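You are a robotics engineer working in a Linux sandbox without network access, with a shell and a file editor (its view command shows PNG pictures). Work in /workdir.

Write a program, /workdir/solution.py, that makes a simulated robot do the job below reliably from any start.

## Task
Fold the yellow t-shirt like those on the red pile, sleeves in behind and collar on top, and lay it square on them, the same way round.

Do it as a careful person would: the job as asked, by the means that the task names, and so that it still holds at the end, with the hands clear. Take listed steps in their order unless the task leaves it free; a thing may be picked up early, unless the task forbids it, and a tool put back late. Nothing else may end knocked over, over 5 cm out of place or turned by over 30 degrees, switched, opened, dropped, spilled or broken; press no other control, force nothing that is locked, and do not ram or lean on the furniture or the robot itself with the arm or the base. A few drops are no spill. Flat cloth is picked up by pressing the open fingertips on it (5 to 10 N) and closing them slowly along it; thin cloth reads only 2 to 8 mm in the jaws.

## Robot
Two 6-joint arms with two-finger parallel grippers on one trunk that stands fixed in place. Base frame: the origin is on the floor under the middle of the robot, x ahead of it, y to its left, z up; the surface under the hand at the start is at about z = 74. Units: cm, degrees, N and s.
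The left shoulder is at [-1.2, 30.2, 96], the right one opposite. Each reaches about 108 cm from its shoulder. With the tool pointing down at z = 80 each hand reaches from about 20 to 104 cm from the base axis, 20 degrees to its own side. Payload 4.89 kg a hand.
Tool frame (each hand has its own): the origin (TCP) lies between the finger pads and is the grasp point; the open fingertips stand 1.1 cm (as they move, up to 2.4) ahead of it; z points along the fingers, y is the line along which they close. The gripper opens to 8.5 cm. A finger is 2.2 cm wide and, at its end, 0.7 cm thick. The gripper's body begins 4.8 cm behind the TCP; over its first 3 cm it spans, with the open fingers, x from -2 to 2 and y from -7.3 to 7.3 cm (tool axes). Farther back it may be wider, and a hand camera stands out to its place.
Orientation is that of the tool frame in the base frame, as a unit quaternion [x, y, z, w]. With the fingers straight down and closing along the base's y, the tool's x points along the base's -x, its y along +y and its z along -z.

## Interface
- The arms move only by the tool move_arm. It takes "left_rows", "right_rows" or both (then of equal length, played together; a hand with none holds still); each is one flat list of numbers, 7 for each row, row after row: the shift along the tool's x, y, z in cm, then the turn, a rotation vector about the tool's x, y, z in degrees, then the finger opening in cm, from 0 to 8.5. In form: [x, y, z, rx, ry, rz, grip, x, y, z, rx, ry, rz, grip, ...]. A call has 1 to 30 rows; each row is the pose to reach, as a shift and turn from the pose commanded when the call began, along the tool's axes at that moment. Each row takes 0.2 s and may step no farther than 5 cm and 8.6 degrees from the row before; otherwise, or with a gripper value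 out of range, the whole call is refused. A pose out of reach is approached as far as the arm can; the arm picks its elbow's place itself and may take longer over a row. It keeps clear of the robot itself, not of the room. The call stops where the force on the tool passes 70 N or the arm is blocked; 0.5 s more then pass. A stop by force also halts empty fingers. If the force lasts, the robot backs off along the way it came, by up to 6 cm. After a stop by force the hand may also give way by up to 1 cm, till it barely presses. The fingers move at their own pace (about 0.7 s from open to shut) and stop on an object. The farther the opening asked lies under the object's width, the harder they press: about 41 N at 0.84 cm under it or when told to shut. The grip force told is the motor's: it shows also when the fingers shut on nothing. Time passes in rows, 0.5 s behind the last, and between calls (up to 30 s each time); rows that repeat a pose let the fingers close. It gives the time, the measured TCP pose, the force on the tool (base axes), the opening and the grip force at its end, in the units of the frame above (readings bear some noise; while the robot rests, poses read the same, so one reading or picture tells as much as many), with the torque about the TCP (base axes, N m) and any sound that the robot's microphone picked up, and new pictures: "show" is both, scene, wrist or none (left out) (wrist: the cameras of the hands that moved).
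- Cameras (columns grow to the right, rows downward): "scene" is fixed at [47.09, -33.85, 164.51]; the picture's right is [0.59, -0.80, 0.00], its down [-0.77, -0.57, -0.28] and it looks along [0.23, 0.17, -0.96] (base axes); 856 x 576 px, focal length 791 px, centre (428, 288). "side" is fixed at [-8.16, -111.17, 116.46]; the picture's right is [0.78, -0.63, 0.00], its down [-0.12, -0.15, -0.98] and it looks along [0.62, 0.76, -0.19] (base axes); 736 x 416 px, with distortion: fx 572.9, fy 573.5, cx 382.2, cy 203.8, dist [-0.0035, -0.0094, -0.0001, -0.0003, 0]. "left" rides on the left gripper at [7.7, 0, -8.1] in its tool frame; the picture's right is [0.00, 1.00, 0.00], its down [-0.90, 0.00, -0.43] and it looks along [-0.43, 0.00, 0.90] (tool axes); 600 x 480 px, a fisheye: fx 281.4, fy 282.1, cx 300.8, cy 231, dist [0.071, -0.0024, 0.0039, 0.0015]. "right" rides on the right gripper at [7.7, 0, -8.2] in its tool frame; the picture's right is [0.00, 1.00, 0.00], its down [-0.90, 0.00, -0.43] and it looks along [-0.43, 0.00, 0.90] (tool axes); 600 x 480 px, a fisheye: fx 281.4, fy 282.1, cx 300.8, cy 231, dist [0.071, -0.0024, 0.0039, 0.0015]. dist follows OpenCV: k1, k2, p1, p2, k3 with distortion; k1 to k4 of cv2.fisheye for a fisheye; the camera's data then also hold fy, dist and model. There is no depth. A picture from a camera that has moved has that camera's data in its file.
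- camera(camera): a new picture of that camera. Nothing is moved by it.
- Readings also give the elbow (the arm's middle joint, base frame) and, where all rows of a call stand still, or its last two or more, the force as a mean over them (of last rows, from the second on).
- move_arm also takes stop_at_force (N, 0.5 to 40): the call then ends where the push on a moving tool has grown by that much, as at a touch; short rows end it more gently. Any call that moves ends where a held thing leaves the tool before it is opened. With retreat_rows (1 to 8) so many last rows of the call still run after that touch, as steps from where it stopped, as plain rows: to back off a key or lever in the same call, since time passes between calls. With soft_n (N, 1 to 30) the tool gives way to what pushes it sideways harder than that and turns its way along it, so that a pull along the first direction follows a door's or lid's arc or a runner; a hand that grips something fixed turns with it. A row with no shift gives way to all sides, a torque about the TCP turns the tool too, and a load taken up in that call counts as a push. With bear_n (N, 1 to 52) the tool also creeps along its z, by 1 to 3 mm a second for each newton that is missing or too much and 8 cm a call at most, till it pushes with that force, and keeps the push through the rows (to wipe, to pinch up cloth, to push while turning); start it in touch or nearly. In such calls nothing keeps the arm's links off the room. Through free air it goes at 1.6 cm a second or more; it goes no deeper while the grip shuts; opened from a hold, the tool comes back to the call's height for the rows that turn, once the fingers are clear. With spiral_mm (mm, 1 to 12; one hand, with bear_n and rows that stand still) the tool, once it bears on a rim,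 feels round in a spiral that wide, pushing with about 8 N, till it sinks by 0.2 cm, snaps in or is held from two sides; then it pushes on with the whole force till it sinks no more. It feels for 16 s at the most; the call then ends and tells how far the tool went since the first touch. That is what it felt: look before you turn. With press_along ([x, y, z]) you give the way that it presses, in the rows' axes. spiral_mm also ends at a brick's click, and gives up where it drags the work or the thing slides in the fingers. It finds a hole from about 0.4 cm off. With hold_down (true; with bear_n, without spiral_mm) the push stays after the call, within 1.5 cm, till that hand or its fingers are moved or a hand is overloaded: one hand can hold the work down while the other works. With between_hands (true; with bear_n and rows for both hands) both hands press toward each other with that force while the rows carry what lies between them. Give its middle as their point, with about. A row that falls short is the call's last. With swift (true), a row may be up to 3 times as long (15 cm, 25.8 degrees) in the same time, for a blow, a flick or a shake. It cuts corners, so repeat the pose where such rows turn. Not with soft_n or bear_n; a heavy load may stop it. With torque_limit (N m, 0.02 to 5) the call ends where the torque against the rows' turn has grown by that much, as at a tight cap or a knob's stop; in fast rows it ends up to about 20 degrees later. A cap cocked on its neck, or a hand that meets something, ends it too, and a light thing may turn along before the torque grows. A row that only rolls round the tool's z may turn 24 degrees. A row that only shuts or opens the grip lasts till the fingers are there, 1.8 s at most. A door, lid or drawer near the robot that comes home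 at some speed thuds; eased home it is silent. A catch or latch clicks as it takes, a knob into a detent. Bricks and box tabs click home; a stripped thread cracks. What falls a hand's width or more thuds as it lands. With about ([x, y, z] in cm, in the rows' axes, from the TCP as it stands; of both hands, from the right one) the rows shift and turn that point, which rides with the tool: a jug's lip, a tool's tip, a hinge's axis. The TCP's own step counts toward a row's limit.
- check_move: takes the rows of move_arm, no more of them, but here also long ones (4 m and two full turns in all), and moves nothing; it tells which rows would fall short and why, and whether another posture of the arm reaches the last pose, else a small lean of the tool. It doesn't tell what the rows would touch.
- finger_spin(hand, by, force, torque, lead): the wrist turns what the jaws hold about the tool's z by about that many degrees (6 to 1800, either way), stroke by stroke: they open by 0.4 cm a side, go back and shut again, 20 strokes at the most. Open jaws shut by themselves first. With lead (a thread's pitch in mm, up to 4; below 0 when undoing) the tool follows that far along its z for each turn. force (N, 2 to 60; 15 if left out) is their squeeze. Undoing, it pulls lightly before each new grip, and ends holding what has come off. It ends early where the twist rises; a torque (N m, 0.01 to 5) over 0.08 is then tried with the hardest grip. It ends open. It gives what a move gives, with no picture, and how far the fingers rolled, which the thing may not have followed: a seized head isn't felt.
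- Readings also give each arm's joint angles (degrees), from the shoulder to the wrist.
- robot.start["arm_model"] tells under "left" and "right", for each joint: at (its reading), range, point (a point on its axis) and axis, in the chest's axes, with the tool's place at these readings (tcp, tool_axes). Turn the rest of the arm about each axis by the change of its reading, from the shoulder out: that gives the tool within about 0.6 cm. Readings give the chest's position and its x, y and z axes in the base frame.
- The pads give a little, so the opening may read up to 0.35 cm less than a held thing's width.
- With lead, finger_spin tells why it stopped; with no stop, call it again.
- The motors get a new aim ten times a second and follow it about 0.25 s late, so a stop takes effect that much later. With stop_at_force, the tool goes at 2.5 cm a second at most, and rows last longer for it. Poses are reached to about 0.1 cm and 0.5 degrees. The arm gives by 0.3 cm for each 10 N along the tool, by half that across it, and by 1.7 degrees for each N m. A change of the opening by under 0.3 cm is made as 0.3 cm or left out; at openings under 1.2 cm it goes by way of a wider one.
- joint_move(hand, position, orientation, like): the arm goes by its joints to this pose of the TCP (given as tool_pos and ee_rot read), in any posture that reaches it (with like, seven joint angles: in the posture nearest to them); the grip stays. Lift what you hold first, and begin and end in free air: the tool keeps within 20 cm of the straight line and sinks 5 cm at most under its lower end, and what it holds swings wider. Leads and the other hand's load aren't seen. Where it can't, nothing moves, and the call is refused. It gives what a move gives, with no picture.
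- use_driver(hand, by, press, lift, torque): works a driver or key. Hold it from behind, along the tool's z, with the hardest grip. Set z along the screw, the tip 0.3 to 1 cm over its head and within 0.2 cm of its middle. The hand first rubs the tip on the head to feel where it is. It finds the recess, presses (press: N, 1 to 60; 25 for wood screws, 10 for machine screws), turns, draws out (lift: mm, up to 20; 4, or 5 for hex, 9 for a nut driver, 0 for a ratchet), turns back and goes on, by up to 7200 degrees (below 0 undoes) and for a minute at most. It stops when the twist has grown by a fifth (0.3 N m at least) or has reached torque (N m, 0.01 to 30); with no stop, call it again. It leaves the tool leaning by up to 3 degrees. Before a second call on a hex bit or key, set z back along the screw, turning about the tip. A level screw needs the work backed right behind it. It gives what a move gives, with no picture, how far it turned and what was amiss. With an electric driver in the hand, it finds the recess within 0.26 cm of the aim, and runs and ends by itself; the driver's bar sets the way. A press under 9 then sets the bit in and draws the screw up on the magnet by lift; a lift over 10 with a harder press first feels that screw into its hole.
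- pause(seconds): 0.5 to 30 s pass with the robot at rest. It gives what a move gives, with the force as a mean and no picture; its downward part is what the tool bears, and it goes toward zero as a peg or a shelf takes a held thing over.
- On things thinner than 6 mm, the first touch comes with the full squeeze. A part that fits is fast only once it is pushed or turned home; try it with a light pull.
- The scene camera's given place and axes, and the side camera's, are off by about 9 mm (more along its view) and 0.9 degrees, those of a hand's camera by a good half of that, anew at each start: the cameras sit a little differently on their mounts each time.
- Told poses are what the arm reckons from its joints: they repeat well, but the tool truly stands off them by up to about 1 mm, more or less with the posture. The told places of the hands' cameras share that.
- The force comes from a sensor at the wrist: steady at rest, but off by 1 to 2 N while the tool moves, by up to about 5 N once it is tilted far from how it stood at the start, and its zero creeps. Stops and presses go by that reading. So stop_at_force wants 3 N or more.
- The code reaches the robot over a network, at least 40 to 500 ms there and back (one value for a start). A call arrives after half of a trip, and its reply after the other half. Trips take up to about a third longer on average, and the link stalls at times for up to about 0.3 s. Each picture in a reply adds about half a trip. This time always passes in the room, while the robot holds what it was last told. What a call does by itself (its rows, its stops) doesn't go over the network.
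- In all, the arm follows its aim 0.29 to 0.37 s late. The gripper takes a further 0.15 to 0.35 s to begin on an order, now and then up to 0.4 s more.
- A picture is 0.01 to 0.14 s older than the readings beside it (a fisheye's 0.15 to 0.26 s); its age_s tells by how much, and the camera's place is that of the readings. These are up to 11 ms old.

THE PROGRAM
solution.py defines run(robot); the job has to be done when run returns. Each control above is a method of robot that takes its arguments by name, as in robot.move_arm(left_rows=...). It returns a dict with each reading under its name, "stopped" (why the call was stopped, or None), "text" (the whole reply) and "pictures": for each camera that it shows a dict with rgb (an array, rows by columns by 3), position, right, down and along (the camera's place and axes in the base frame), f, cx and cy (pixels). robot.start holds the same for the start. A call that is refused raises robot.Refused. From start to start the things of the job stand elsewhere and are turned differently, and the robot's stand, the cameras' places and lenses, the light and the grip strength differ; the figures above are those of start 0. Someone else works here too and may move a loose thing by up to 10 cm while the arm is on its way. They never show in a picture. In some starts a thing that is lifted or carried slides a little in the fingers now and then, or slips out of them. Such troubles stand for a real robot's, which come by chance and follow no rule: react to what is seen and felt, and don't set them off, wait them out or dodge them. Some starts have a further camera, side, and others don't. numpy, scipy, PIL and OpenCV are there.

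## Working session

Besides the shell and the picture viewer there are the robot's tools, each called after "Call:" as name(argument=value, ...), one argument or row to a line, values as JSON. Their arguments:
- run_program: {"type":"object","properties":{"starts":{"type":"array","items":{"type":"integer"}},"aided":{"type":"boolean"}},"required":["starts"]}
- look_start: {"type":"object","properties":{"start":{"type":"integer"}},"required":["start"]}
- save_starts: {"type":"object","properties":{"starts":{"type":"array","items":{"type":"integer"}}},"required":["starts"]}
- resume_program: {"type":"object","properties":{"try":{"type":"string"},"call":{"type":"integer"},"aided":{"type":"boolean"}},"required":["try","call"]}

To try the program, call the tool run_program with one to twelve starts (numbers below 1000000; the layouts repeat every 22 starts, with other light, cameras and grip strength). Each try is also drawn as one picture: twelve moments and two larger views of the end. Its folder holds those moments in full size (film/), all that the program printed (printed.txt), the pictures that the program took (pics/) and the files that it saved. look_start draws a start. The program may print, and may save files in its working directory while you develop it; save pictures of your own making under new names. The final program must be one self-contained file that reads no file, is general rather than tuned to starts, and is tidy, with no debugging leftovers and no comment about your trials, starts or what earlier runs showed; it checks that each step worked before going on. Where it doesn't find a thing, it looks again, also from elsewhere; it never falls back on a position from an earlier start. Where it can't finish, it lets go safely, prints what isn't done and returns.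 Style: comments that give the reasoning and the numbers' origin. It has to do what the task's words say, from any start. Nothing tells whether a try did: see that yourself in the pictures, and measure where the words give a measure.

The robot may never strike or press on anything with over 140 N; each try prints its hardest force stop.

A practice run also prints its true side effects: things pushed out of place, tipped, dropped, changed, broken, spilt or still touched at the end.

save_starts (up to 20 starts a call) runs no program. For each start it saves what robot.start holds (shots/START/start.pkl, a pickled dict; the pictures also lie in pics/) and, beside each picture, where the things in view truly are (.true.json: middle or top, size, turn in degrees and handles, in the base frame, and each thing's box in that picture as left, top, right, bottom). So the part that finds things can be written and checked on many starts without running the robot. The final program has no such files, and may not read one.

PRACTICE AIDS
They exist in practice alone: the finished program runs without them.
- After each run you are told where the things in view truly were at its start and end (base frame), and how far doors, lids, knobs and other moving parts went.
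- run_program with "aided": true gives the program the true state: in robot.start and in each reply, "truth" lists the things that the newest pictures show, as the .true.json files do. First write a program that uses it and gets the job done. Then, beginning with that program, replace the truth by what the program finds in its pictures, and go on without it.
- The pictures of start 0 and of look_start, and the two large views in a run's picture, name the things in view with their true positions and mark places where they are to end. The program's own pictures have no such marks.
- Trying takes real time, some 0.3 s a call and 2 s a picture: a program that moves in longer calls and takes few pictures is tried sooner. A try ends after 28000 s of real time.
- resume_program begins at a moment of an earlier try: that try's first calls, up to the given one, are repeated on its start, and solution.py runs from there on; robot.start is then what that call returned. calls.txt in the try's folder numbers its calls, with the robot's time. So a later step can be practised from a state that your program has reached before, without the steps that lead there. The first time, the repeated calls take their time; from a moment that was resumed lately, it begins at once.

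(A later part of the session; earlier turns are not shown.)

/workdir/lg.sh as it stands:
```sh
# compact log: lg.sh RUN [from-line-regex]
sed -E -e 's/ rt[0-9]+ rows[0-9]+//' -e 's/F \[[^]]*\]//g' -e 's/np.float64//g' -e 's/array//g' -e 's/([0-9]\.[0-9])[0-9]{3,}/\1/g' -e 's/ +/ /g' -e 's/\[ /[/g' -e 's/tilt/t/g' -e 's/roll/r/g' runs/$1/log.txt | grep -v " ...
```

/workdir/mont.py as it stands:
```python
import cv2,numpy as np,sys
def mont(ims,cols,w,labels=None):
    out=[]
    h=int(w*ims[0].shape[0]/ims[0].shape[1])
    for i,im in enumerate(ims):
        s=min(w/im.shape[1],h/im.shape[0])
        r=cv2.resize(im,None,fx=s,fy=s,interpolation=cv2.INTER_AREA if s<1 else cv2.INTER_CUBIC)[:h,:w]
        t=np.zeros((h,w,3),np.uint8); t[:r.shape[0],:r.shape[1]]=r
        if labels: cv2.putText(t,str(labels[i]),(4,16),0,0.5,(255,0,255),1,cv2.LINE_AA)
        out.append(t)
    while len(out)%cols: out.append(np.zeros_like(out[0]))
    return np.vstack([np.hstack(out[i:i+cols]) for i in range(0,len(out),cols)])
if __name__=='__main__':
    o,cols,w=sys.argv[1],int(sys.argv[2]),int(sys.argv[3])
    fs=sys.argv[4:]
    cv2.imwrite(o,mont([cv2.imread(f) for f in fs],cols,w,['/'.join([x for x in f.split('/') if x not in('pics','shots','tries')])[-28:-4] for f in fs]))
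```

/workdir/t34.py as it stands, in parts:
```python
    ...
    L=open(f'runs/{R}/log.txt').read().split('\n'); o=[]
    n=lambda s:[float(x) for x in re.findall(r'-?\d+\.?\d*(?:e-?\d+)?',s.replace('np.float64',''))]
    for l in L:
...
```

Call:
run_program(
  starts=[278,283,276,279],
)

```text
start 278: the program ran to its end; ended at 248 s after 57 calls; force stops 0; side effects: none; picture: runs/069_start278/film.png
truly, at the start (base frame, cm): yellow t-shirt middle [79.8, -39.4, 76.6], its own corners (two of the hem, then the upper outer ends) [[74.2, -37.4, 74.6], [79.3, -35.7, 74.2], [78.3, -42.5, 74.1], [89.5, -28.5, 74.7]], the middle of its top edge [85.3, -39.3, 74.2], 20% lying open; folded red t-shirt middle [64.1, -69.4, 77.1], turned -115.0 degrees; folded red t-shirt middle [65.1, -70.3, 75.0], turned -117.0 degrees
truly, at the end (base frame, cm): yellow t-shirt middle [63.5, -69.6, 80.3], its own corners (two of the hem, then the upper outer ends) [[72.8, -74.5, 78.7], [71.2, -78.6, 78.7], [63.4, -70.8, 80.2], [70.4, -64.9, 79.3]], the middle of its top edge [73.5, -73.2, 78.6], 23% lying open; folded red t-shirt middle [64.1, -69.4, 77.1], turned -115.0 degrees; folded red t-shirt middle [65.1, -70.3, 75.0], turned -117.0 degrees; checked napkin middle [79.7, -99.1, 75.5], its own corners [[80.5, -94.4, 74.1], [89.0, -95.2, 74.1], [89.6, -106.0, 74.1], [66.2, -98.8, 74.1]], 33% lying open
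final [-1.2 -0.6 -0.1  0.3] -1.8 0.2 {'its size': 1.8, 'its extent': 1.1, 'its edges': 1.2, 'its place': 1.2, 'a part that sticks out': 1.2, 'its corners': 2.1, 'creases': 0.9, 'a hidden front': 1.5, 'its collar': 1.0}
The yellow shirt lies folded on the pile.

start 283: the program ran to its end; ended at 266 s after 63 calls; force stops 0; side effects: none; picture: runs/069_start283/film.png
truly, at the start (base frame, cm): yellow t-shirt middle [89.0, -34.2, 76.6], its own corners (two of the hem, then the upper outer ends) [[84.4, -30.4, 74.6], [89.8, -30.6, 74.2], [86.5, -36.6, 74.1], [101.8, -27.3, 74.7]], the middle of its top edge [94.2, -36.0, 74.2], 20% lying open; folded red t-shirt middle [57.7, -75.5, 77.1], turned -122.0 degrees; folded red t-shirt middle [58.8, -76.4, 75.0], turned -125.0 degrees
truly, at the end (base frame, cm): yellow t-shirt middle [57.7, -75.7, 80.1], its own corners (two of the hem, then the upper outer ends) [[70.7, -78.4, 78.4], [63.8, -83.4, 78.3], [61.3, -71.8, 79.2], [57.3, -81.4, 80.5]], the middle of its top edge [67.9, -80.9, 81.4], 25% lying open; folded red t-shirt middle [57.7, -75.5, 77.1], turned -122.0 degrees; folded red t-shirt middle [58.8, -76.4, 75.0], turned -125.0 degrees; checked napkin middle [79.7, -99.1, 75.5], its own corners [[80.5, -94.4, 74.1], [89.0, -95.2, 74.1], [89.6, -106.0, 74.1], [66.2, -98.8, 74.1]], 33% lying open
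final [-0.5 -0.6 -0.2  1.3] -1.1 1.1 {'its size': 1.1, 'its extent': 2.0, 'its edges': 1.3, 'its place': 1.6, 'a part that sticks out': 0.9, 'its corners': 2.3, 'creases': 0.2, 'a hidden front': 2.8, 'its collar': 0.0}
The yellow shirt lies folded on the pile.

start 276: the program ran to its end; ended at 579 s after 120 calls; force stops 0; side effects: none; picture: runs/069_start276/film.png
truly, at the start (base frame, cm): yellow t-shirt middle [66.1, -39.2, 76.6], its own corners (two of the hem, then the upper outer ends) [[60.1, -39.3, 74.6], [64.3, -35.9, 74.2], [65.7, -42.7, 74.1], [71.3, -25.6, 74.7]], the middle of its top edge [71.2, -37.1, 74.2], 20% lying open; folded red t-shirt middle [50.7, -80.0, 77.1], turned -130.0 degrees; folded red t-shirt middle [51.5, -81.2, 75.0], turned -132.0 degrees
truly, at the end (base frame, cm): yellow t-shirt middle [79.2, -39.8, 74.7], its own corners (two of the hem, then the upper outer ends) [[70.4, -15.0, 74.9], [63.5, -28.1, 74.2], [66.7, -66.9, 74.5], [104.1, -31.9, 74.7]], the middle of its top edge [88.2, -53.6, 74.2], 72% lying open; table caddy leaflet middle [101.1, -76.9, 87.3], turned -135.0 degrees
trying again: the shirt wouldn't lie flat
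Not done: the yellow shirt doesn't lie neatly folded on the pile, as too much time has gone

start 279: the program ran to its end; ended at 222 s after 53 calls; force stops 0; side effects: none; picture: runs/069_start279/film.png
truly, at the start (base frame, cm): yellow t-shirt middle [77.1, -35.9, 76.6], its own corners (two of the hem, then the upper outer ends) [[72.1, -32.8, 74.6], [77.4, -32.2, 74.2], [75.0, -38.6, 74.1], [88.9, -27.3, 74.7]], the middle of its top edge [82.6, -36.9, 74.2], 20% lying open
truly, at the end (base frame, cm): yellow t-shirt middle [46.0, -78.6, 80.4], its own corners (two of the hem, then the upper outer ends) [[56.4, -82.3, 78.3], [51.1, -86.9, 78.6], [49.3, -77.3, 81.5], [46.0, -80.2, 80.7]], the middle of its top edge [52.5, -87.3, 80.3], 24% lying open; folded red t-shirt middle [46.5, -79.3, 77.1], turned -146.0 degrees; folded red t-shirt middle [46.0, -80.9, 75.0], turned -148.0 degrees; checked napkin middle [69.1, -102.7, 75.5], its own corners [[69.9, -97.9, 74.1], [78.4, -98.7, 74.1], [79.0, -109.5, 74.1], [55.6, -102.4, 74.1]], 33% lying open
final [-0.5 -0.7  0.1  0.3] -1.2 0.4 {'its size': 1.2, 'its extent': 1.4, 'its edges': 0.7, 'its place': 1.0, 'a part that sticks out': 0.9, 'its corners': 2.3, 'creases': 1.6, 'a hidden front': -1.5, 'its collar': 0.2}
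The yellow shirt lies folded on the pile.
```

```bash
cd /workdir; grep -n "^layout\|^shift\|TROUBLE\|^trail\|^third\|SHORT" runs/069_start276/log.txt | sed -E -e 's/np.float64//g' -e 's/([0-9]\.[0-9])[0-9]{3,}/\1/g' | cut -c1-220; cat tv.py; ls runs/069_start276/top*
```

```text
5:   SHORT right [45.4 41.8 -0.6] [45.4 41.8  2.3] right joints allow a turn about the tool's z of: [150.0, -190.0] | stopped in row 11 (right hand): the force on the tool changed by as much as was asked; the commanded p
12:   SHORT right [74.3 35.7  3.4] [74.3 35.7  6.5] right joints allow a turn about the tool's z of: [180.0, -160.0] | stopped in row 10 (right hand): the force on the tool changed by as much as was asked; the commanded 
23:layout [ 28.8 -20.1] 79.9 3.3 {-1: (27.5), 1: (29.6)} {-1: (12.9), 1: (10.3)} False 343.72
31:trail [37.8 10.1] [-0.9 -0.5] 79.5 49.2
36:third [(array([35. , 15.1]), 76, array([17.1, 12.8]))]
38:shift [ 0. -0.  0.]
44:layout [22.6  0.3] 80.9 0.6 {-1: (5.4), 1: (5.4)} {-1: (26.5), 1: (26.6)} False 1491.72
46:shift [ 0. -0.  0.]
52:layout [25.7 -1. ] 89.0 1.9 {-1: (5.6), 1: (6.6)} {-1: (24.4), 1: (27.6)} False 1444.64
54:shift [ 0. -0.  0.]
56:   SHORT left [58.2 10.2 44.3] [58.1 10.7 43.3] left joints allow a turn about the tool's z of: [200.0, -140.0] | right joints allow a turn about the tool's z of: [180.0, -160.0]
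61:layout [23.2 -0.1] 84.4 1.6 {-1: (4.7), 1: (6.6)} {-1: (25.8), 1: (27.5)} False 1447.4
63:shift [ 0. -0.  0.]
69:layout [25.9 -0.6] 89.9 2.2 {-1: (2.6), 1: (6.9)} {-1: (24.7), 1: (21.4)} False 1457.76
71:shift [ 0. -0.  0.]
73:   SHORT left [58.2 10.2 44.3] [58.2 10.9 43.5] left joints allow a turn about the tool's z of: [200.0, -140.0] | right joints allow a turn about the tool's z of: [180.0, -160.0]
78:layout [26.3 -2.9] 86.4 2.6 {-1: (6.4), 1: (9.7)} {-1: (26.8), 1: (24.7)} True 1394.6
86:trail [24.9 14. ] [-0.4 -0.9] 78.7 51.6
91:third [(array([36.1, 15.3]), 66, array([17.6, 15.5])), (array([34.6, 39.1]), 56, array([12. , 38.7]))]
93:shift [ 0. -0.  0.]
99:layout [25.6  1.5] 86.4 0.6 {-1: (8.1), 1: (13.2)} {-1: (26.0), 1: (20.9)} True 1286.68
101:shift [ 0. -0.  0.]
107:layout [28.  -1.3] 89.2 1.0 {-1: (7.3), 1: (9.7)} {-1: (26.6), 1: (25.1)} False 1378.88
109:shift [ 0. -0.  0.]
111:   SHORT left [58.2 10.2 44.3] [58.2 11.1 43.4] left joints allow a turn about the tool's z of: [200.0, -140.0] | right joints allow a turn about the tool's z of: [180.0, -160.0]
116:layout [26.2 -3.7] 86.8 1.6 {-1: (7.9), 1: (10.8)} {-1: (25.1), 1: (25.5)} False 1340.44
118:shift [ 0. -0.  0.]
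122:TROUBLE the shirt wouldn't lie flat 
126:layout [26.  -3.9] 88.3 1.3 {-1: (8.8), 1: (11.0)} {-1: (23.8), 1: (25.7)} False 1309.2
128:shift [ 0. -0.  0.]
134:layout [23.8 -3.9] 85.8 1.1 {-1: (8.1), 1: (10.5)} {-1: (23.3), 1: (26.0)} False 1303.68
136:shift [ 0. -0.  0.]
142:layout [22.6 -3.5] 85.7 1.1 {-1: (8.2), 1: (10.8)} {-1: (22.6), 1: (25.8)} False 1278.0
144:shift [ 0. -0.  0.]
150:layout [24.8 -3.3] 88.9 1.1 {-1: (6.9), 1: (10.2)} {-1: (22.1), 1: (26.3)} False 1290.56
152:shift [ 0. -0.  0.]
154:   SHORT left [58.2 10.2 44.3] [58.2 10.9 43.5] left joints allow a turn about the tool's z of: [200.0, -140.0] | right joints allow a turn about the tool's z of: [180.0, -160.0]
159:layout [25.5 -2.7] 88.6 0.9 {-1: (6.1), 1: (8.4)} {-1: (23.5), 1: (26.5)} False 1380.84
161:shift [ 0. -0.  0.]
163:   SHORT left [58.2 10.2 44.3] [58.2 10.5 43.3] left joints allow a turn about the tool's z of: [200.0, -140.0] | right joints allow a turn about the tool's z of: [180.0, -160.0]
168:layout [24.6 -2. ] 88.1 0.7 {-1: (5.3), 1: (7.4)} {-1: (22.9), 1: (26.8)} False 1404.48
176:trail [27.3 12.9] [-0.6 -0.8] 69.6 51.0
181:third [(array([34.2, 15.8]), 70, array([15.8, 15.1])), (array([33.8, 39.1]), 50, array([11.4, 37.9]))]
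183:shift [ 0. -0.  0.]
"""tv.py COLS W RUN:i,j : saved top views, cropped to the yellow"""
import sys,cv2,numpy as np,glob
from mont import mont
ims=[];lab=[];c=int(sys.argv[1]);w=int(sys.argv[2])
for a in sys.argv[3:]:
    run,idx=a.split(':'); fs=sorted(glob.glob(f'runs/{run}/top*.png'),key=lambda f:int(f.split('top')[1][:-4]))
    for i in idx.split(','):
        try: f=fs[int(i)]
        except IndexError: continue
        im=cv2.imread(f); b,g,r=[im[...,k].astype(float)+2 for k in range(3)]
        m=cv2.morphologyEx(((b/g<0.5)&(r/g<1.8)&(g>40)).astype(np.uint8),cv2.MORPH_OPEN,np.ones((7,7)))
        if m.any():
            ys,xs=np.nonzero(m); s=int(max(np.ptp(ys),np.ptp(xs))*0.5*1.3)+5; cy,cx=(ys.min()+ys.max())//2,(xs.min()+xs.max())//2
            im=cv2.getRectSubPix(im,(2*s,2*s),(float(cx),float(cy)))
        ims.append(cv2.resize(im,(w,w),interpolation=cv2.INTER_CUBIC)); lab.append(run.replace('_start','s')+' '+f[-6:-4])
cv2.imwrite('v/a.png',mont(ims,min(c,len(ims)),w,lab))
runs/069_start276/top01.png
runs/069_start276/top02.png
runs/069_start276/top03.png
runs/069_start276/top04.png
runs/069_start276/top05.png
runs/069_start276/top06.png
runs/069_start276/top07.png
runs/069_start276/top08.png
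runs/069_start276/top09.png
runs/069_start276/top10.png
runs/069_start276/top11.png
runs/069_start276/top12.png
runs/069_start276/top13.png
runs/069_start276/top14.png
runs/069_start276/top15.png
runs/069_start276/top16.png
runs/069_start276/top17.png
runs/069_start276/top18.png
runs/069_start276/top19.png
runs/069_start276/top20.png
runs/069_start276/top21.png
runs/069_start276/top22.png
runs/069_start276/top23.png
runs/069_start276/top24.png
runs/069_start276/top25.png
runs/069_start276/top26.png
runs/069_start276/top27.png
runs/069_start276/top28.png
runs/069_start276/top29.png
runs/069_start276/top30.png
runs/069_start276/top31.png
runs/069_start276/top32.png
runs/069_start276/top33.png
runs/069_start276/top34.png
```

```bash
cd /workdir; for r in 278 283 279; do echo $r; grep -n "^layout\|TROUBLE\|^widths\|^packet" runs/069_start$r/log.txt | sed -E -e 's/np.float64//g' -e 's/([0-9]\.[0-9])[0-9]{3,}/\1/g' | cut -c1-220; done; cat hv.py; python3 hv.py 069_start278 069_start283 069_start279
```

```text
278
23:layout [ 17.1 -11.2] 63.7 4.5 {-1: (28.4), 1: (28.8)} {-1: (11.4), 1: (12.0)} False 349.08
44:layout [29.2  0.4] 87.7 0.6 {-1: (2.8), 1: (4.1)} {-1: (24.8), 1: (26.1)} False 1574.24
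52:layout [28.6  1.8] 88.1 0.5 {-1: (1.2), 1: (2.1)} {-1: (24.5), 1: (26.6)} False 1650.52
59:layout [31.4  0.9] 85.8 {-1: (0.4)} {-1: (24.9)} {'left': (9.6), 'right': (8.3)} {'left': (9.1), 'right': (9.6)}
67:widths -0.4 -1.2
77:packet [34.6  7.4] 89.0 19.7 21.3 0.7 edge 0.5 4.2 17.0
283
23:layout [-4.2  0.1] 44.0 6.0 {-1: (29.1), 1: (29.2)} {-1: (10.0), 1: (13.5)} False 343.72
44:layout [30.5  2.6] 88.4 0.8 {-1: (0.8), 1: (3.6)} {-1: (26.0), 1: (27.5)} False 1667.0
52:layout [31.1  1.6] 89.6 1.1 {-1: (0.9), 1: (3.0)} {-1: (26.3), 1: (27.9)} False 1734.76
60:layout [30.9  1.5] 89.2 0.7 {-1: (0.7), 1: (0.9)} {-1: (26.3), 1: (27.7)} False 1737.8
67:layout [38.8  0.4] 89.6 {-1: (0.3)} {-1: (26.3)} {'left': (9.7), 'right': (9.9)} {'left': (9.1), 'right': (9.6)}
75:widths -0.6 -0.7
85:packet [39.3  8.1] 93.5 20.8 22.9 0.9 edge -0.1 3.6 19.2
279
23:layout [-1.1 -5.7] 50.8 5.5 {-1: (29.2), 1: (29.4)} {-1: (10.2), 1: (13.4)} False 345.04
44:layout [27.   3.5] 88.5 0.5 {-1: (0.9), 1: (0.7)} {-1: (26.6), 1: (26.4)} False 1739.32
51:layout [32.7  3.3] 85.8 {-1: (0.3)} {-1: (26.0)} {'left': (10.2), 'right': (10.1)} {'left': (9.1), 'right': (9.7)}
59:widths 0.3 -0.3
69:packet [33.6  7.1] 86.4 20.1 21.5 1.1 edge 2.6e-15 4.1 17.4
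"""hv.py RUN.. : clamp, hover and final pictures of the right camera"""
import sys,glob,cv2
from mont import mont
rows=[[],[],[]];labs=[[],[],[]]
for r in sys.argv[1:]:
    fs=sorted(glob.glob(f'runs/{r}/pics/*_right.png'))[-3:]
    for k,f in enumerate(fs):
        im=cv2.imread(f); rows[k].append(im[:, 60:540] if k<2 else cv2.resize(im[0:280,160:440],(480,480))); labs[k].append(r.replace('_start','s')+' '+f[-13:-10])
n=len(sys.argv)-1
cv2.imwrite('v/a.png',mont(sum(rows,[]),n,min(400,1900//n),sum(labs,[])))
```

```bash
cd /workdir; cp v/a.png v/b.png; python3 tv.py 6 320 069_start276:10,11,12,13,14,15,16,17,18,19,20,21,22,23,24,25,26,27; sh lg.sh 069_start276 150 | sed -n 22,80p
```

```text
follow [463.9 438.1] [0. -0.2]
layout [28.8 -20.1] 79.9 3.3 {-1: (27.5), 1: (29.6)} {-1: (12.9), 1: (10.3)} False 343.72
t47.9 l [35.9 -34. 26. ] t0 r4 w8.53 r [26.4 19.4 26. ] t0 r-39 w8.48 
t49.9 l [36. -34. 26.] t0 r4 w8.53 r [42.5 19.4 26. ] t0 r-26 w8.48 
tips [(([45.9, 23.7, 2.8]), 98), (([21.4, 12.7, 0.4]), 91), (([42.2, 7.5, 1.1]), 82), (([24.4, 15. , 3.7]), 74), (([44.8, 12.4, 1.7]), 66)]
t52.6 l [36. -34. 26.] t0 r4 w8.53 r [18.7 15.6 15.9] t0 r-3 w8.48 
t56.2 l [36. -34. 26.] t0 r4 w8.53 r [22. 11.7 0.2] t0 r-4 w0.23 
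t61.8 l [36. -34. 26.] t0 r4 w8.53 r [23.9 3.8 62.5] t8 r10 w0.23 
t67.2 l [30.1 5.4 23.9] t5 r-1 w8.53 r [53.3 54.4 15. ] t0 r-8 w0.23 
trail [37.8 10.1] [-0.9 -0.5] 79.5 49.2
t71.4 l [38.8 10.7 0.5] t12 r-21 w0.27 r [53.3 54.4 15. ] t0 r-8 w0.23 
t75.2 l [37. 5.8 41.8] t23 r3 w0.23 r [45.4 53.2 42.2] t11 r-3 w0.23 
t79.4 l [15.9 5.5 14.3] t9 r-8 w0.23 r [24.4 53.2 14.2] t12 r-17 w8.48 
t82.3 l [15.9 5.5 14.3] t9 r-8 w0.23 r [44. 26. 34.] t0 r-22 w8.48 
third [(([35. , 15.1]), 76, ([17.1, 12.8]))]
t88.4 l [15.9 5.4 14.3] t9 r-8 w0.23 r [33.9 16.3 0.2] t0 r-124 w0.32 
shift [0. -0. 0.]
t94.9 l [59. 12.2 42.9] t54 r30 w0.23 r [69.9 44.3 53.7] t26 r10 w0.27 
t100.5 l [12.4 5.9 2.9] t14 r-8 w0.23 r [5.3 41.2 2.7] t18 r-34 w0.27 
t102.9 l [12.4 5.8 11.8] t15 r-7 w2.48 r [5.4 41.3 11.7] t21 r-39 w2.48 
t106.5 l [35.9 -34.1 25.9] t0 r4 w8.53 r [34.9 26.1 50.1] t0 r-29 w8.53 
follow [467.9 440.7] [0.2 0. ]
layout [22.6 0.3] 80.9 0.6 {-1: (5.4), 1: (5.4)} {-1: (26.5), 1: (26.6)} False 1491.72
t117.2 l [10.3 7.3 0.8] t30 r27 w0.36 r [3.6 39.5 0.6] t27 r8 w0.44 
shift [0. -0. 0.]
t124.3 l [58.9 12. 42.7] t53 r30 w0.36 r [69.4 44.5 54.5] t26 r9 w0.40 
t129.9 l [14.2 6. 2.6] t11 r-9 w0.36 r [5.2 40.8 2.9] t17 r-34 w0.40 
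t132.1 l [14.2 6. 11.4] t11 r-10 w2.56 r [5.2 40.8 11.9] t20 r-39 w2.48 
t135.7 l [36. -34. 26.] t0 r5 w8.48 r [35.2 26.1 49.9] t0 r-28 w8.53 
follow [466.8 440.5] [0.2 -0.2]
layout [25.7 -1. ] 89.0 1.9 {-1: (5.6), 1: (6.6)} {-1: (24.4), 1: (27.6)} False 1444.64
t146.4 l [13.9 6.3 0.8] t27 r17 w0.44 r [3.3 38.3 0.7] t33 r6 w0.44 
shift [0. -0. 0.]
t153.2 l [58.9 12.5 41.9] t53 r30 w0.40 r [70. 43.9 54. ] t26 r10 w0.44 
 SHORT left [58.2 10.2 44.3] [58.1 10.7 43.3] left joints allow a turn about the tool's z of: [200.0, -140.0] | right joints allow a turn about the to
t158.9 l [14.1 5.8 2.7] t11 r-9 w0.40 r [5.1 41.2 3. ] t18 r-34 w0.44 
t161.1 l [14.1 5.9 11.5] t12 r-10 w2.52 r [5.1 41.3 11.9] t20 r-39 w2.52 
t164.7 l [35.9 -34.1 26. ] t0 r4 w8.53 r [35. 26. 50.] t0 r-29 w8.53 
follow [465.8 439.7] [0.2 -0.2]
layout [23.2 -0.1] 84.4 1.6 {-1: (4.7), 1: (6.6)} {-1: (25.8), 1: (27.5)} False 1447.4
t175.0 l [37.6 9. 0.5] t6 r-1 w0.32 r [52.6 34.1 0.2] t0 r-17 w0.32 
shift [0. -0. 0.]
t181.0 l [58.9 12.3 42.1] t53 r30 w0.32 r [69.8 44.3 53.9] t26 r9 w0.32 
t186.6 l [13.9 6. 2.8] t12 r-10 w0.32 r [5.1 41.1 2.9] t17 r-35 w0.27 
t189.0 l [13.9 6. 11.6] t11 r-9 w2.52 r [5.2 41.2 11.9] t20 r-39 w2.48 
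t192.6 l [35.9 -34.1 25.9] t0 r4 w8.48 r [35. 25.9 50. ] t0 r-29 w8.53 
follow [467. 440.1] [0.2 -0.2]
layout [25.9 -0.6] 89.9 2.2 {-1: (2.6), 1: (6.9)} {-1: (24.7), 1: (21.4)} False 1457.76
t203.3 l [13. 3.4 0.7] t27 r17 w0.44 r [2.7 39.7 0.6] t27 r17 w0.44 
shift [0. -0. 0.]
t210.4 l [58.9 12.6 42.1] t53 r30 w0.40 r [69.9 44.4 54. ] t26 r10 w0.36 
 SHORT left [58.2 10.2 44.3] [58.2 10.9 43.5] left joints allow a turn about the tool's z of: [200.0, -140.0] | right joints allow a turn about the to
t216.0 l [13.9 5.9 2.7] t12 r-9 w0.40 r [5. 41.1 3.1] t18 r-34 w0.36 
t218.2 l [13.9 5.9 11.6] t12 r-9 w2.48 r [5. 41.2 12. ] t21 r-36 w2.48 
t221.8 l [36.1 -34. 26. ] t0 r4 w8.53 r [34.9 25.8 50.1] t0 r-29 w8.53 
follow [467.7 440.2] [0. -0.2]
layout [26.3 -2.9] 86.4 2.6 {-1: (6.4), 1: (9.7)} {-1: (26.8), 1: (24.7)} True 1394.6
t224.1 l [36. -34. 26.] t0 r4 w8.53 r [22.9 25.5 49.3] t5 r-38 w8.53 
t226.0 l [36. -34. 26.] t0 r4 w8.53 r [35.1 28.9 49.5] t0 r-28 w8.53 
```

View /workdir/v/a.png

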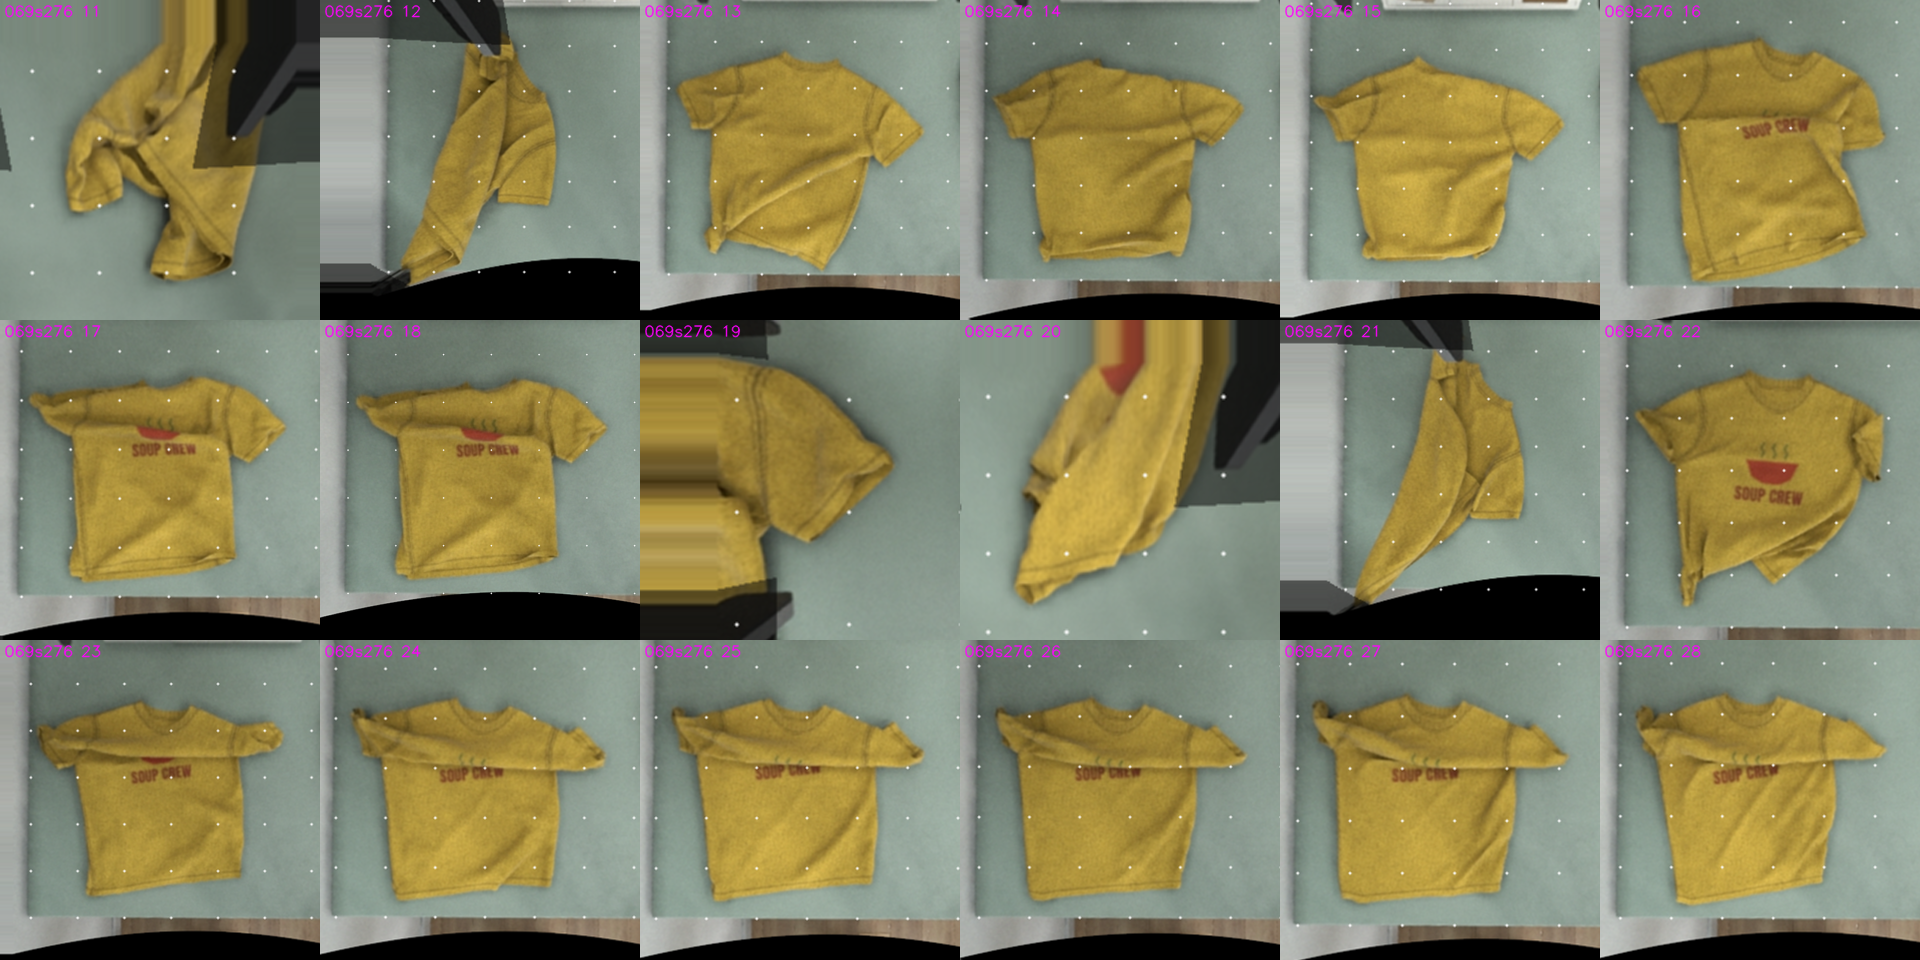

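View /workdir/v/b.png

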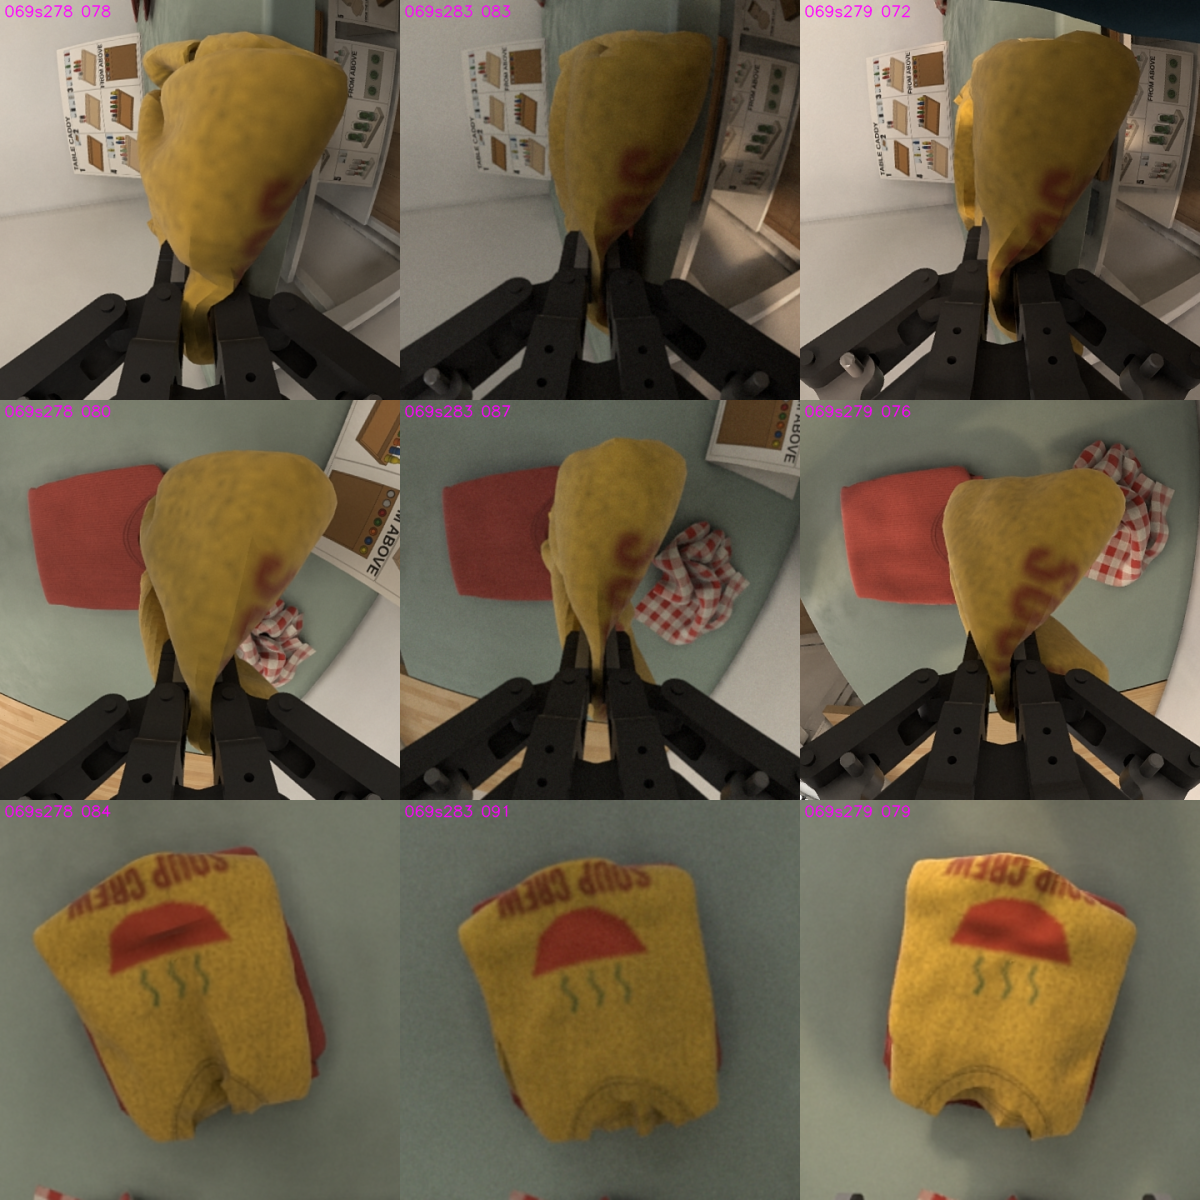

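```bash
cd /workdir; grep -A3 "^shift" runs/069_start276/log.txt | grep "^t" | awk 'NR%2==1' | cut -c1-200 | head -12; echo; for r in 069_start279 069_start283 069_start278; do grep -A1 "^shift" runs/$r/log.txt | grep "^t" | cut -c1-200; grep "^trail\|^third" runs/$r/log.txt| sed -E -e 's/np.float64//g' -e 's/([0-9]\.[0-9])[0-9]{3,}/\1/g' ; done; cat lay.py | head -30; for d in runs/0[56]*; do echo -n "${d#runs/} L$(( ${d#*start} % 22 )) "; grep "^trail\|^layout" $d/log.txt | sed -E -e 's/np.float64//g' -e 's/([0-9]\.[0-9])[0-9]{3,}/\1/g' | awk '/^trail/{printf "T%s ", $NF} /^layout/{ if ($NF ~ /^[0-9.]+$/ && $NF>1000) {match($0,/\{[^}]*\}/); s=substr($0,RSTART,RLENGTH); gsub(/[{}() ]|-1:|1:/,"",s); printf "%s%s ", s, ($(NF-1)=="True"?"U":"")}}'; echo; done | grep -v "L[0-9]* $" | tail -52
```

```text
t94.9 rt369 rows27 l [59.  12.2 42.9] tilt54 roll30 w0.23 F [-1.1  0.4  1.9] r [69.9 44.3 53.7] tilt26 roll10 w0.27 F [-0.3 -1.  -1.1] 
t102.9 rt441 rows5 l [12.4  5.8 11.8] tilt15 roll-7 w2.48 F [ 0.2  0.1 -0.8] r [ 5.4 41.3 11.7] tilt21 roll-39 w2.48 F [ 0.1 -0.5 -0.3] 
t129.9 rt604 rows24 l [14.2  6.   2.6] tilt11 roll-9 w0.36 F [ 0.3  0.6 -0.3] r [ 5.2 40.8  2.9] tilt17 roll-34 w0.40 F [ 0.6 -0.6 -0.3] 
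t153.2 rt744 rows29 l [58.9 12.5 41.9] tilt53 roll30 w0.40 F [-0.6 -0.1  2.1] r [70.  43.9 54. ] tilt26 roll10 w0.44 F [-0.4 -0.9 -1.1] 
t181.0 rt993 rows24 l [58.9 12.3 42.1] tilt53 roll30 w0.32 F [-0.6  1.6  2.4] r [69.8 44.3 53.9] tilt26 roll9 w0.32 F [-1.1 -2.2 -1. ] 
t189.0 rt1107 rows5 l [13.9  6.  11.6] tilt11 roll-9 w2.52 F [-0.1 -0.4 -0.5] r [ 5.2 41.2 11.9] tilt20 roll-39 w2.48 F [-0.2 -0.6 -1.2] 
t216.0 rt1322 rows24 l [13.9  5.9  2.7] tilt12 roll-9 w0.40 F [ 0.1 -0.2  0.4] r [ 5.  41.1  3.1] tilt18 roll-34 w0.36 F [-0.5 -0.2 -0.5] 
t283.8 rt1744 rows24 l [12.5  6.   2.8] tilt15 roll-8 w0.36 F [0.9 0.4 0.5] r [ 5.3 41.2  2.7] tilt18 roll-34 w0.27 F [ 0.1 -0.2 -1. ] 
t303.5 rt1820 rows29 l [59.  12.3 42.5] tilt53 roll30 w0.23 F [-1.1  0.1  2.2] r [69.8 44.5 54. ] tilt26 roll10 w0.27 F [-0.6 -0.9 -1.2] 
t311.5 rt1863 rows5 l [14.   6.1 11.5] tilt12 roll-10 w2.52 F [-0.1 -0.1 -0.3] r [ 5.  41.1 12. ] tilt20 roll-36 w2.48 F [-0.7 -0.3 -0.8] 
t338.3 rt1968 rows24 l [14.   5.9  2.7] tilt11 roll-9 w0.32 F [ 0.1 -0.3  0.3] r [ 5.3 41.1  2.7] tilt17 roll-34 w0.36 F [ 0.3 -0.3 -0.2] 
t367.3 rt2089 rows24 l [13.9  5.8  2.9] tilt12 roll-9 w0.32 F [ 0.3 -0.1  0. ] r [ 5.4 41.   2.5] tilt17 roll-34 w0.40 F [ 0.3 -0.3 -0.3] 

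t105.8 rt433 rows27 l [59.1 12.2 42.6] tilt51 roll26 w0.32 F [ 0.3  1.8 -0.2] r [69.8 44.4 53.6] tilt20 roll8 w0.32 F [-0.4 -0.7 -0.1] 
trail [25.5  9.6] [-0.6 -0.8] 86.5 54.9
third [(array([38.4, 13.7]), 77, array([19.9, 16.2])), (array([34.2, 37.7]), 56, array([11.6, 39.2]))]
t104.9 rt459 rows28 l [62.8 10.7 43. ] tilt54 roll23 w0.32 F [ 0.6 -1.1 -2.3] r [73.9 42.9 53.6] tilt11 roll3 w0.29 F [-1.2 -0.2 -2. ] 
t131.8 rt618 rows30 l [62.9 11.1 42.2] tilt53 roll24 w0.32 F [ 0.9 -1.3 -1.7] r [73.9 42.9 53.6] tilt11 roll3 w0.29 F [-0.4  0.4 -3. ] 
t157.5 rt792 rows29 l [62.9 10.8 42.3] tilt53 roll23 w0.29 F [ 1.8 -0.7 -2. ] r [73.7 43.2 53.8] tilt11 roll3 w0.29 F [-0.2 -0.9 -2.6] 
trail [27.7  9.6] [-0.6 -0.8] 79.9 53.9
third [(array([28.9, 12.4]), 63, array([10.7, 13.4])), (array([38.7, 13.5]), 74, array([20.1, 16.2])), (array([35.7, 36.9]), 56, array([13.1, 38.8]))]
t102.7 rt426 rows27 l [62.  11.1 42.9] tilt56 roll26 w0.33 F [ 1.9 -0.5  3.4] r [72.8 43.4 53.5] tilt11 roll3 w0.28 F [-0.1 -0.4 -0.9] 
t132.4 rt616 rows28 l [62.  11.4 42.1] tilt56 roll26 w0.35 F [ 2.3 -0.7  3.7] r [72.7 43.5 53.9] tilt11 roll3 w0.35 F [-0.3 -0.8 -0.9] 
trail [31.6  7.1] [-0.4 -0.9] 80.1 54.2
third [(array([37.7, 13.3]), 73, array([19.3, 16. ])), (array([35.9, 37.4]), 53, array([13.4, 39.4]))]
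"""lay.py RUN.. : the views that followed a lay-out (full table), first K each"""
import sys,cv2,glob,re,numpy as np
from mont import mont
K=int(sys.argv[1]); ims=[];lab=[]
for R in sys.argv[2:]:
    fs=sorted(glob.glob(f'runs/{R}/top*.png'),key=lambda f:int(f.split('top')[1][:-4])); k=0
    for f in fs:
        im=cv2.imread(f)
        if im.shape[:2]!=(360,520): continue
        b,g,r=[im[...,c].astype(float)+2 for c in range(3)]
        m=(b/g<0.5)&(r/g<1.8)&(g>40)
        if m.sum()/25>int(__import__("os").environ.get("A",1440)):
            ims.append(im[20:340,:440]); lab.append(R.replace('_start','s')+' '+f[-6:-4]); k+=1
            if k>=K: break
cv2.imwrite('v/a.png',mont(ims,min(5+2*(len(ims)>25),len(ims)),380-110*(len(ims)>25),lab))
050_start119 L9 T55.0 0.8,0.6 T33.7 T44.7 T43.9 T49.3 T44.5 T43.3 T43.6 T44.0 T46.0 T45.6 T48.8 T46.6 T54.0 5.7,6.4U 1.0,1.8 
050_start124 L14 T55.0 1.0,0.6 T33.2 T44.3 T45.6 T30.7 T50.7 4.5,4.0U 0.9,1.3 1.3,4.8U 1.2,3.8 T41.7 T44.2 T26.5 T48.9 T48.8 T48.3 T48.5 T50.5 T54.2 2.7,4.3U 2.2,1.9 3.8,5.3U 0.4,2.1 T33.2 T38.7 T40.5 T48.9 T49.5 T49.5 7.5,15.6 2.0,6.4 1.9,2.3U 
050_start129 L19 T54.7 0.8,1.3 T34.9 T44.5 T45.3 T44.2 T45.8 1.5,1.4 T33.7 T44.1 T43.9 T48.9 8.3,8.5 4.1,5.4U 1.3,6.2 1.5,6.1 1.3,5.0 2.0,5.3 2.2,5.0 1.8,4.1U 6.8,9.2U 7.8,10.0U 8.0,11.2U 8.1,10.9U 9.0,11.5U 9.7,12.2U 9.4,12.4U 8.3,11.6U 7.4,10.1U 4.3,5.6U 1.0,2.7 
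050_start130 L20 T54.0 1.2,0.7 
051_start119 L9 T55.1 0.7,1.4 
051_start124 L14 T55.1 1.3,0.5 
051_start129 L19 T40.8 T41.7 T53.0 1.0,0.4 
051_start130 L20 T53.7 1.4,2.7 0.6,1.8 
052_start116 L6 T54.8 0.7,2.6 
052_start124 L14 T54.9 1.2,0.9 T44.7 T43.3 T46.8 T47.3 
052_start129 L19 T54.4 1.4,2.6 
052_start130 L20 T53.7 1.3,0.6 T44.4 T45.1 T42.4 T41.9 T49.3 
053_start138 L6 T54.6 1.3,0.3 
053_start143 L11 T54.5 1.3,0.6 0.4,2.5U 1.1,0.8 
053_start146 L14 T54.1 0.6,0.7 
053_start151 L19 T54.7 1.3,1.1 1.1,0.6U 0.5,0.8 
061_start160 L6 T55.0 1.6,0.4 
061_start165 L11 T54.4 0.9,0.7 
061_start168 L14 T54.7 2.3,2.3 0.8,1.5 
061_start174 L20 T51.5 1.5,2.7 0.8,3.1 0.8,2.4 
066_start176 L0 T54.6 1.6,0.9 T28.7 T47.0 T47.2 T47.8 T53.6 3.5,3.2 2.2,0.8 2.0,9.9 1.7,0.7 2.7,7.4 1.0,1.0 
066_start177 L1 T54.3 2.2,2.7 0.8,1.1 
066_start181 L5 T55.2 1.3,0.3 T33.4 T49.9 T48.5 T53.4 1.2,0.3 
066_start183 L7 T54.5 1.3,0.5 
066_start184 L8 T55.2 0.9,0.4 T35.2 T47.2 T50.8 T54.2 2.2,2.4 0.6,0.7 
066_start186 L10 T54.4 0.8,1.5 
066_start189 L13 T54.9 0.5,0.8 
066_start197 L21 T55.1 1.2,0.6 T25.7 T47.2 T48.5 T53.0 0.8,0.8 
067_start198 L0 T54.8 1.7,2.5 0.8,0.9 
067_start200 L2 T54.8 0.7,1.4 T31.8 T49.1 T52.5 0.6,0.9 
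067_start203 L5 T55.0 1.5,1.2 
067_start206 L8 T55.1 0.9,0.5 
067_start209 L11 T54.6 1.6,3.5 1.3,2.9 0.7,1.4 
067_start211 L13 T53.8 2.0,0.8 
067_start212 L14 T53.7 2.8,4.2 1.5,3.3 1.9,4.6 2.2,4.6 1.9,3.0 1.9,3.1 1.3,2.4 5.1,5.8 2.2,4.0U 2.2,4.7U 2.2,4.6U 2.4,5.3U 2.9,5.9U 
067_start219 L21 T53.7 2.1,2.5 1.2,0.6 
068_start207 L9 T53.7 2.7,2.5 1.1,0.7 
068_start210 L12 T54.9 
068_start213 L15 T55.1 
068_start217 L19 T53.9 1.0,4.7 6.5,7.1 5.1,6.8U 5.1,6.4U 2.3,5.3 T44.5 T44.3 T51.3 2.8,5.5 3.2,3.6 
068_start218 L20 T52.2 3.4,5.7 0.9,1.1 
068_start225 L5 T55.0 1.6,1.4 
068_start234 L14 T55.4 6.2,7.1 7.6,7.8 0.9,1.0U 1.3,1.8 5.7,6.3 T52.6 10.5,8.9U 1.0,1.4 
068_start256 L14 T54.4 2.4,3.3 6.8,7.8 5.7,9.7U 5.3,7.4U 3.8,7.5 T44.3 T44.8 T52.0 3.4,5.7 9.2,9.7 7.0,8.4 5.3,7.4 6.4,8.2 8.0,10.5 7.9,9.9 5.3,6.6 6.4,6.4U T53.4 T53.8 
069_start276 L12 T49.2 5.4,5.4 5.6,6.6 4.7,6.6 2.6,6.9 6.4,9.7U T51.6 8.1,13.2U 7.3,9.7 7.9,10.8 8.8,11.0 8.1,10.5 8.2,10.8 6.9,10.2 6.1,8.4 5.3,7.4 T51.0 
069_start278 L14 T54.2 2.8,4.1 1.2,2.1 
069_start279 L15 T54.9 0.9,0.7 
069_start283 L19 T53.9 0.8,3.6 0.9,3.0 0.7,0.9 
```

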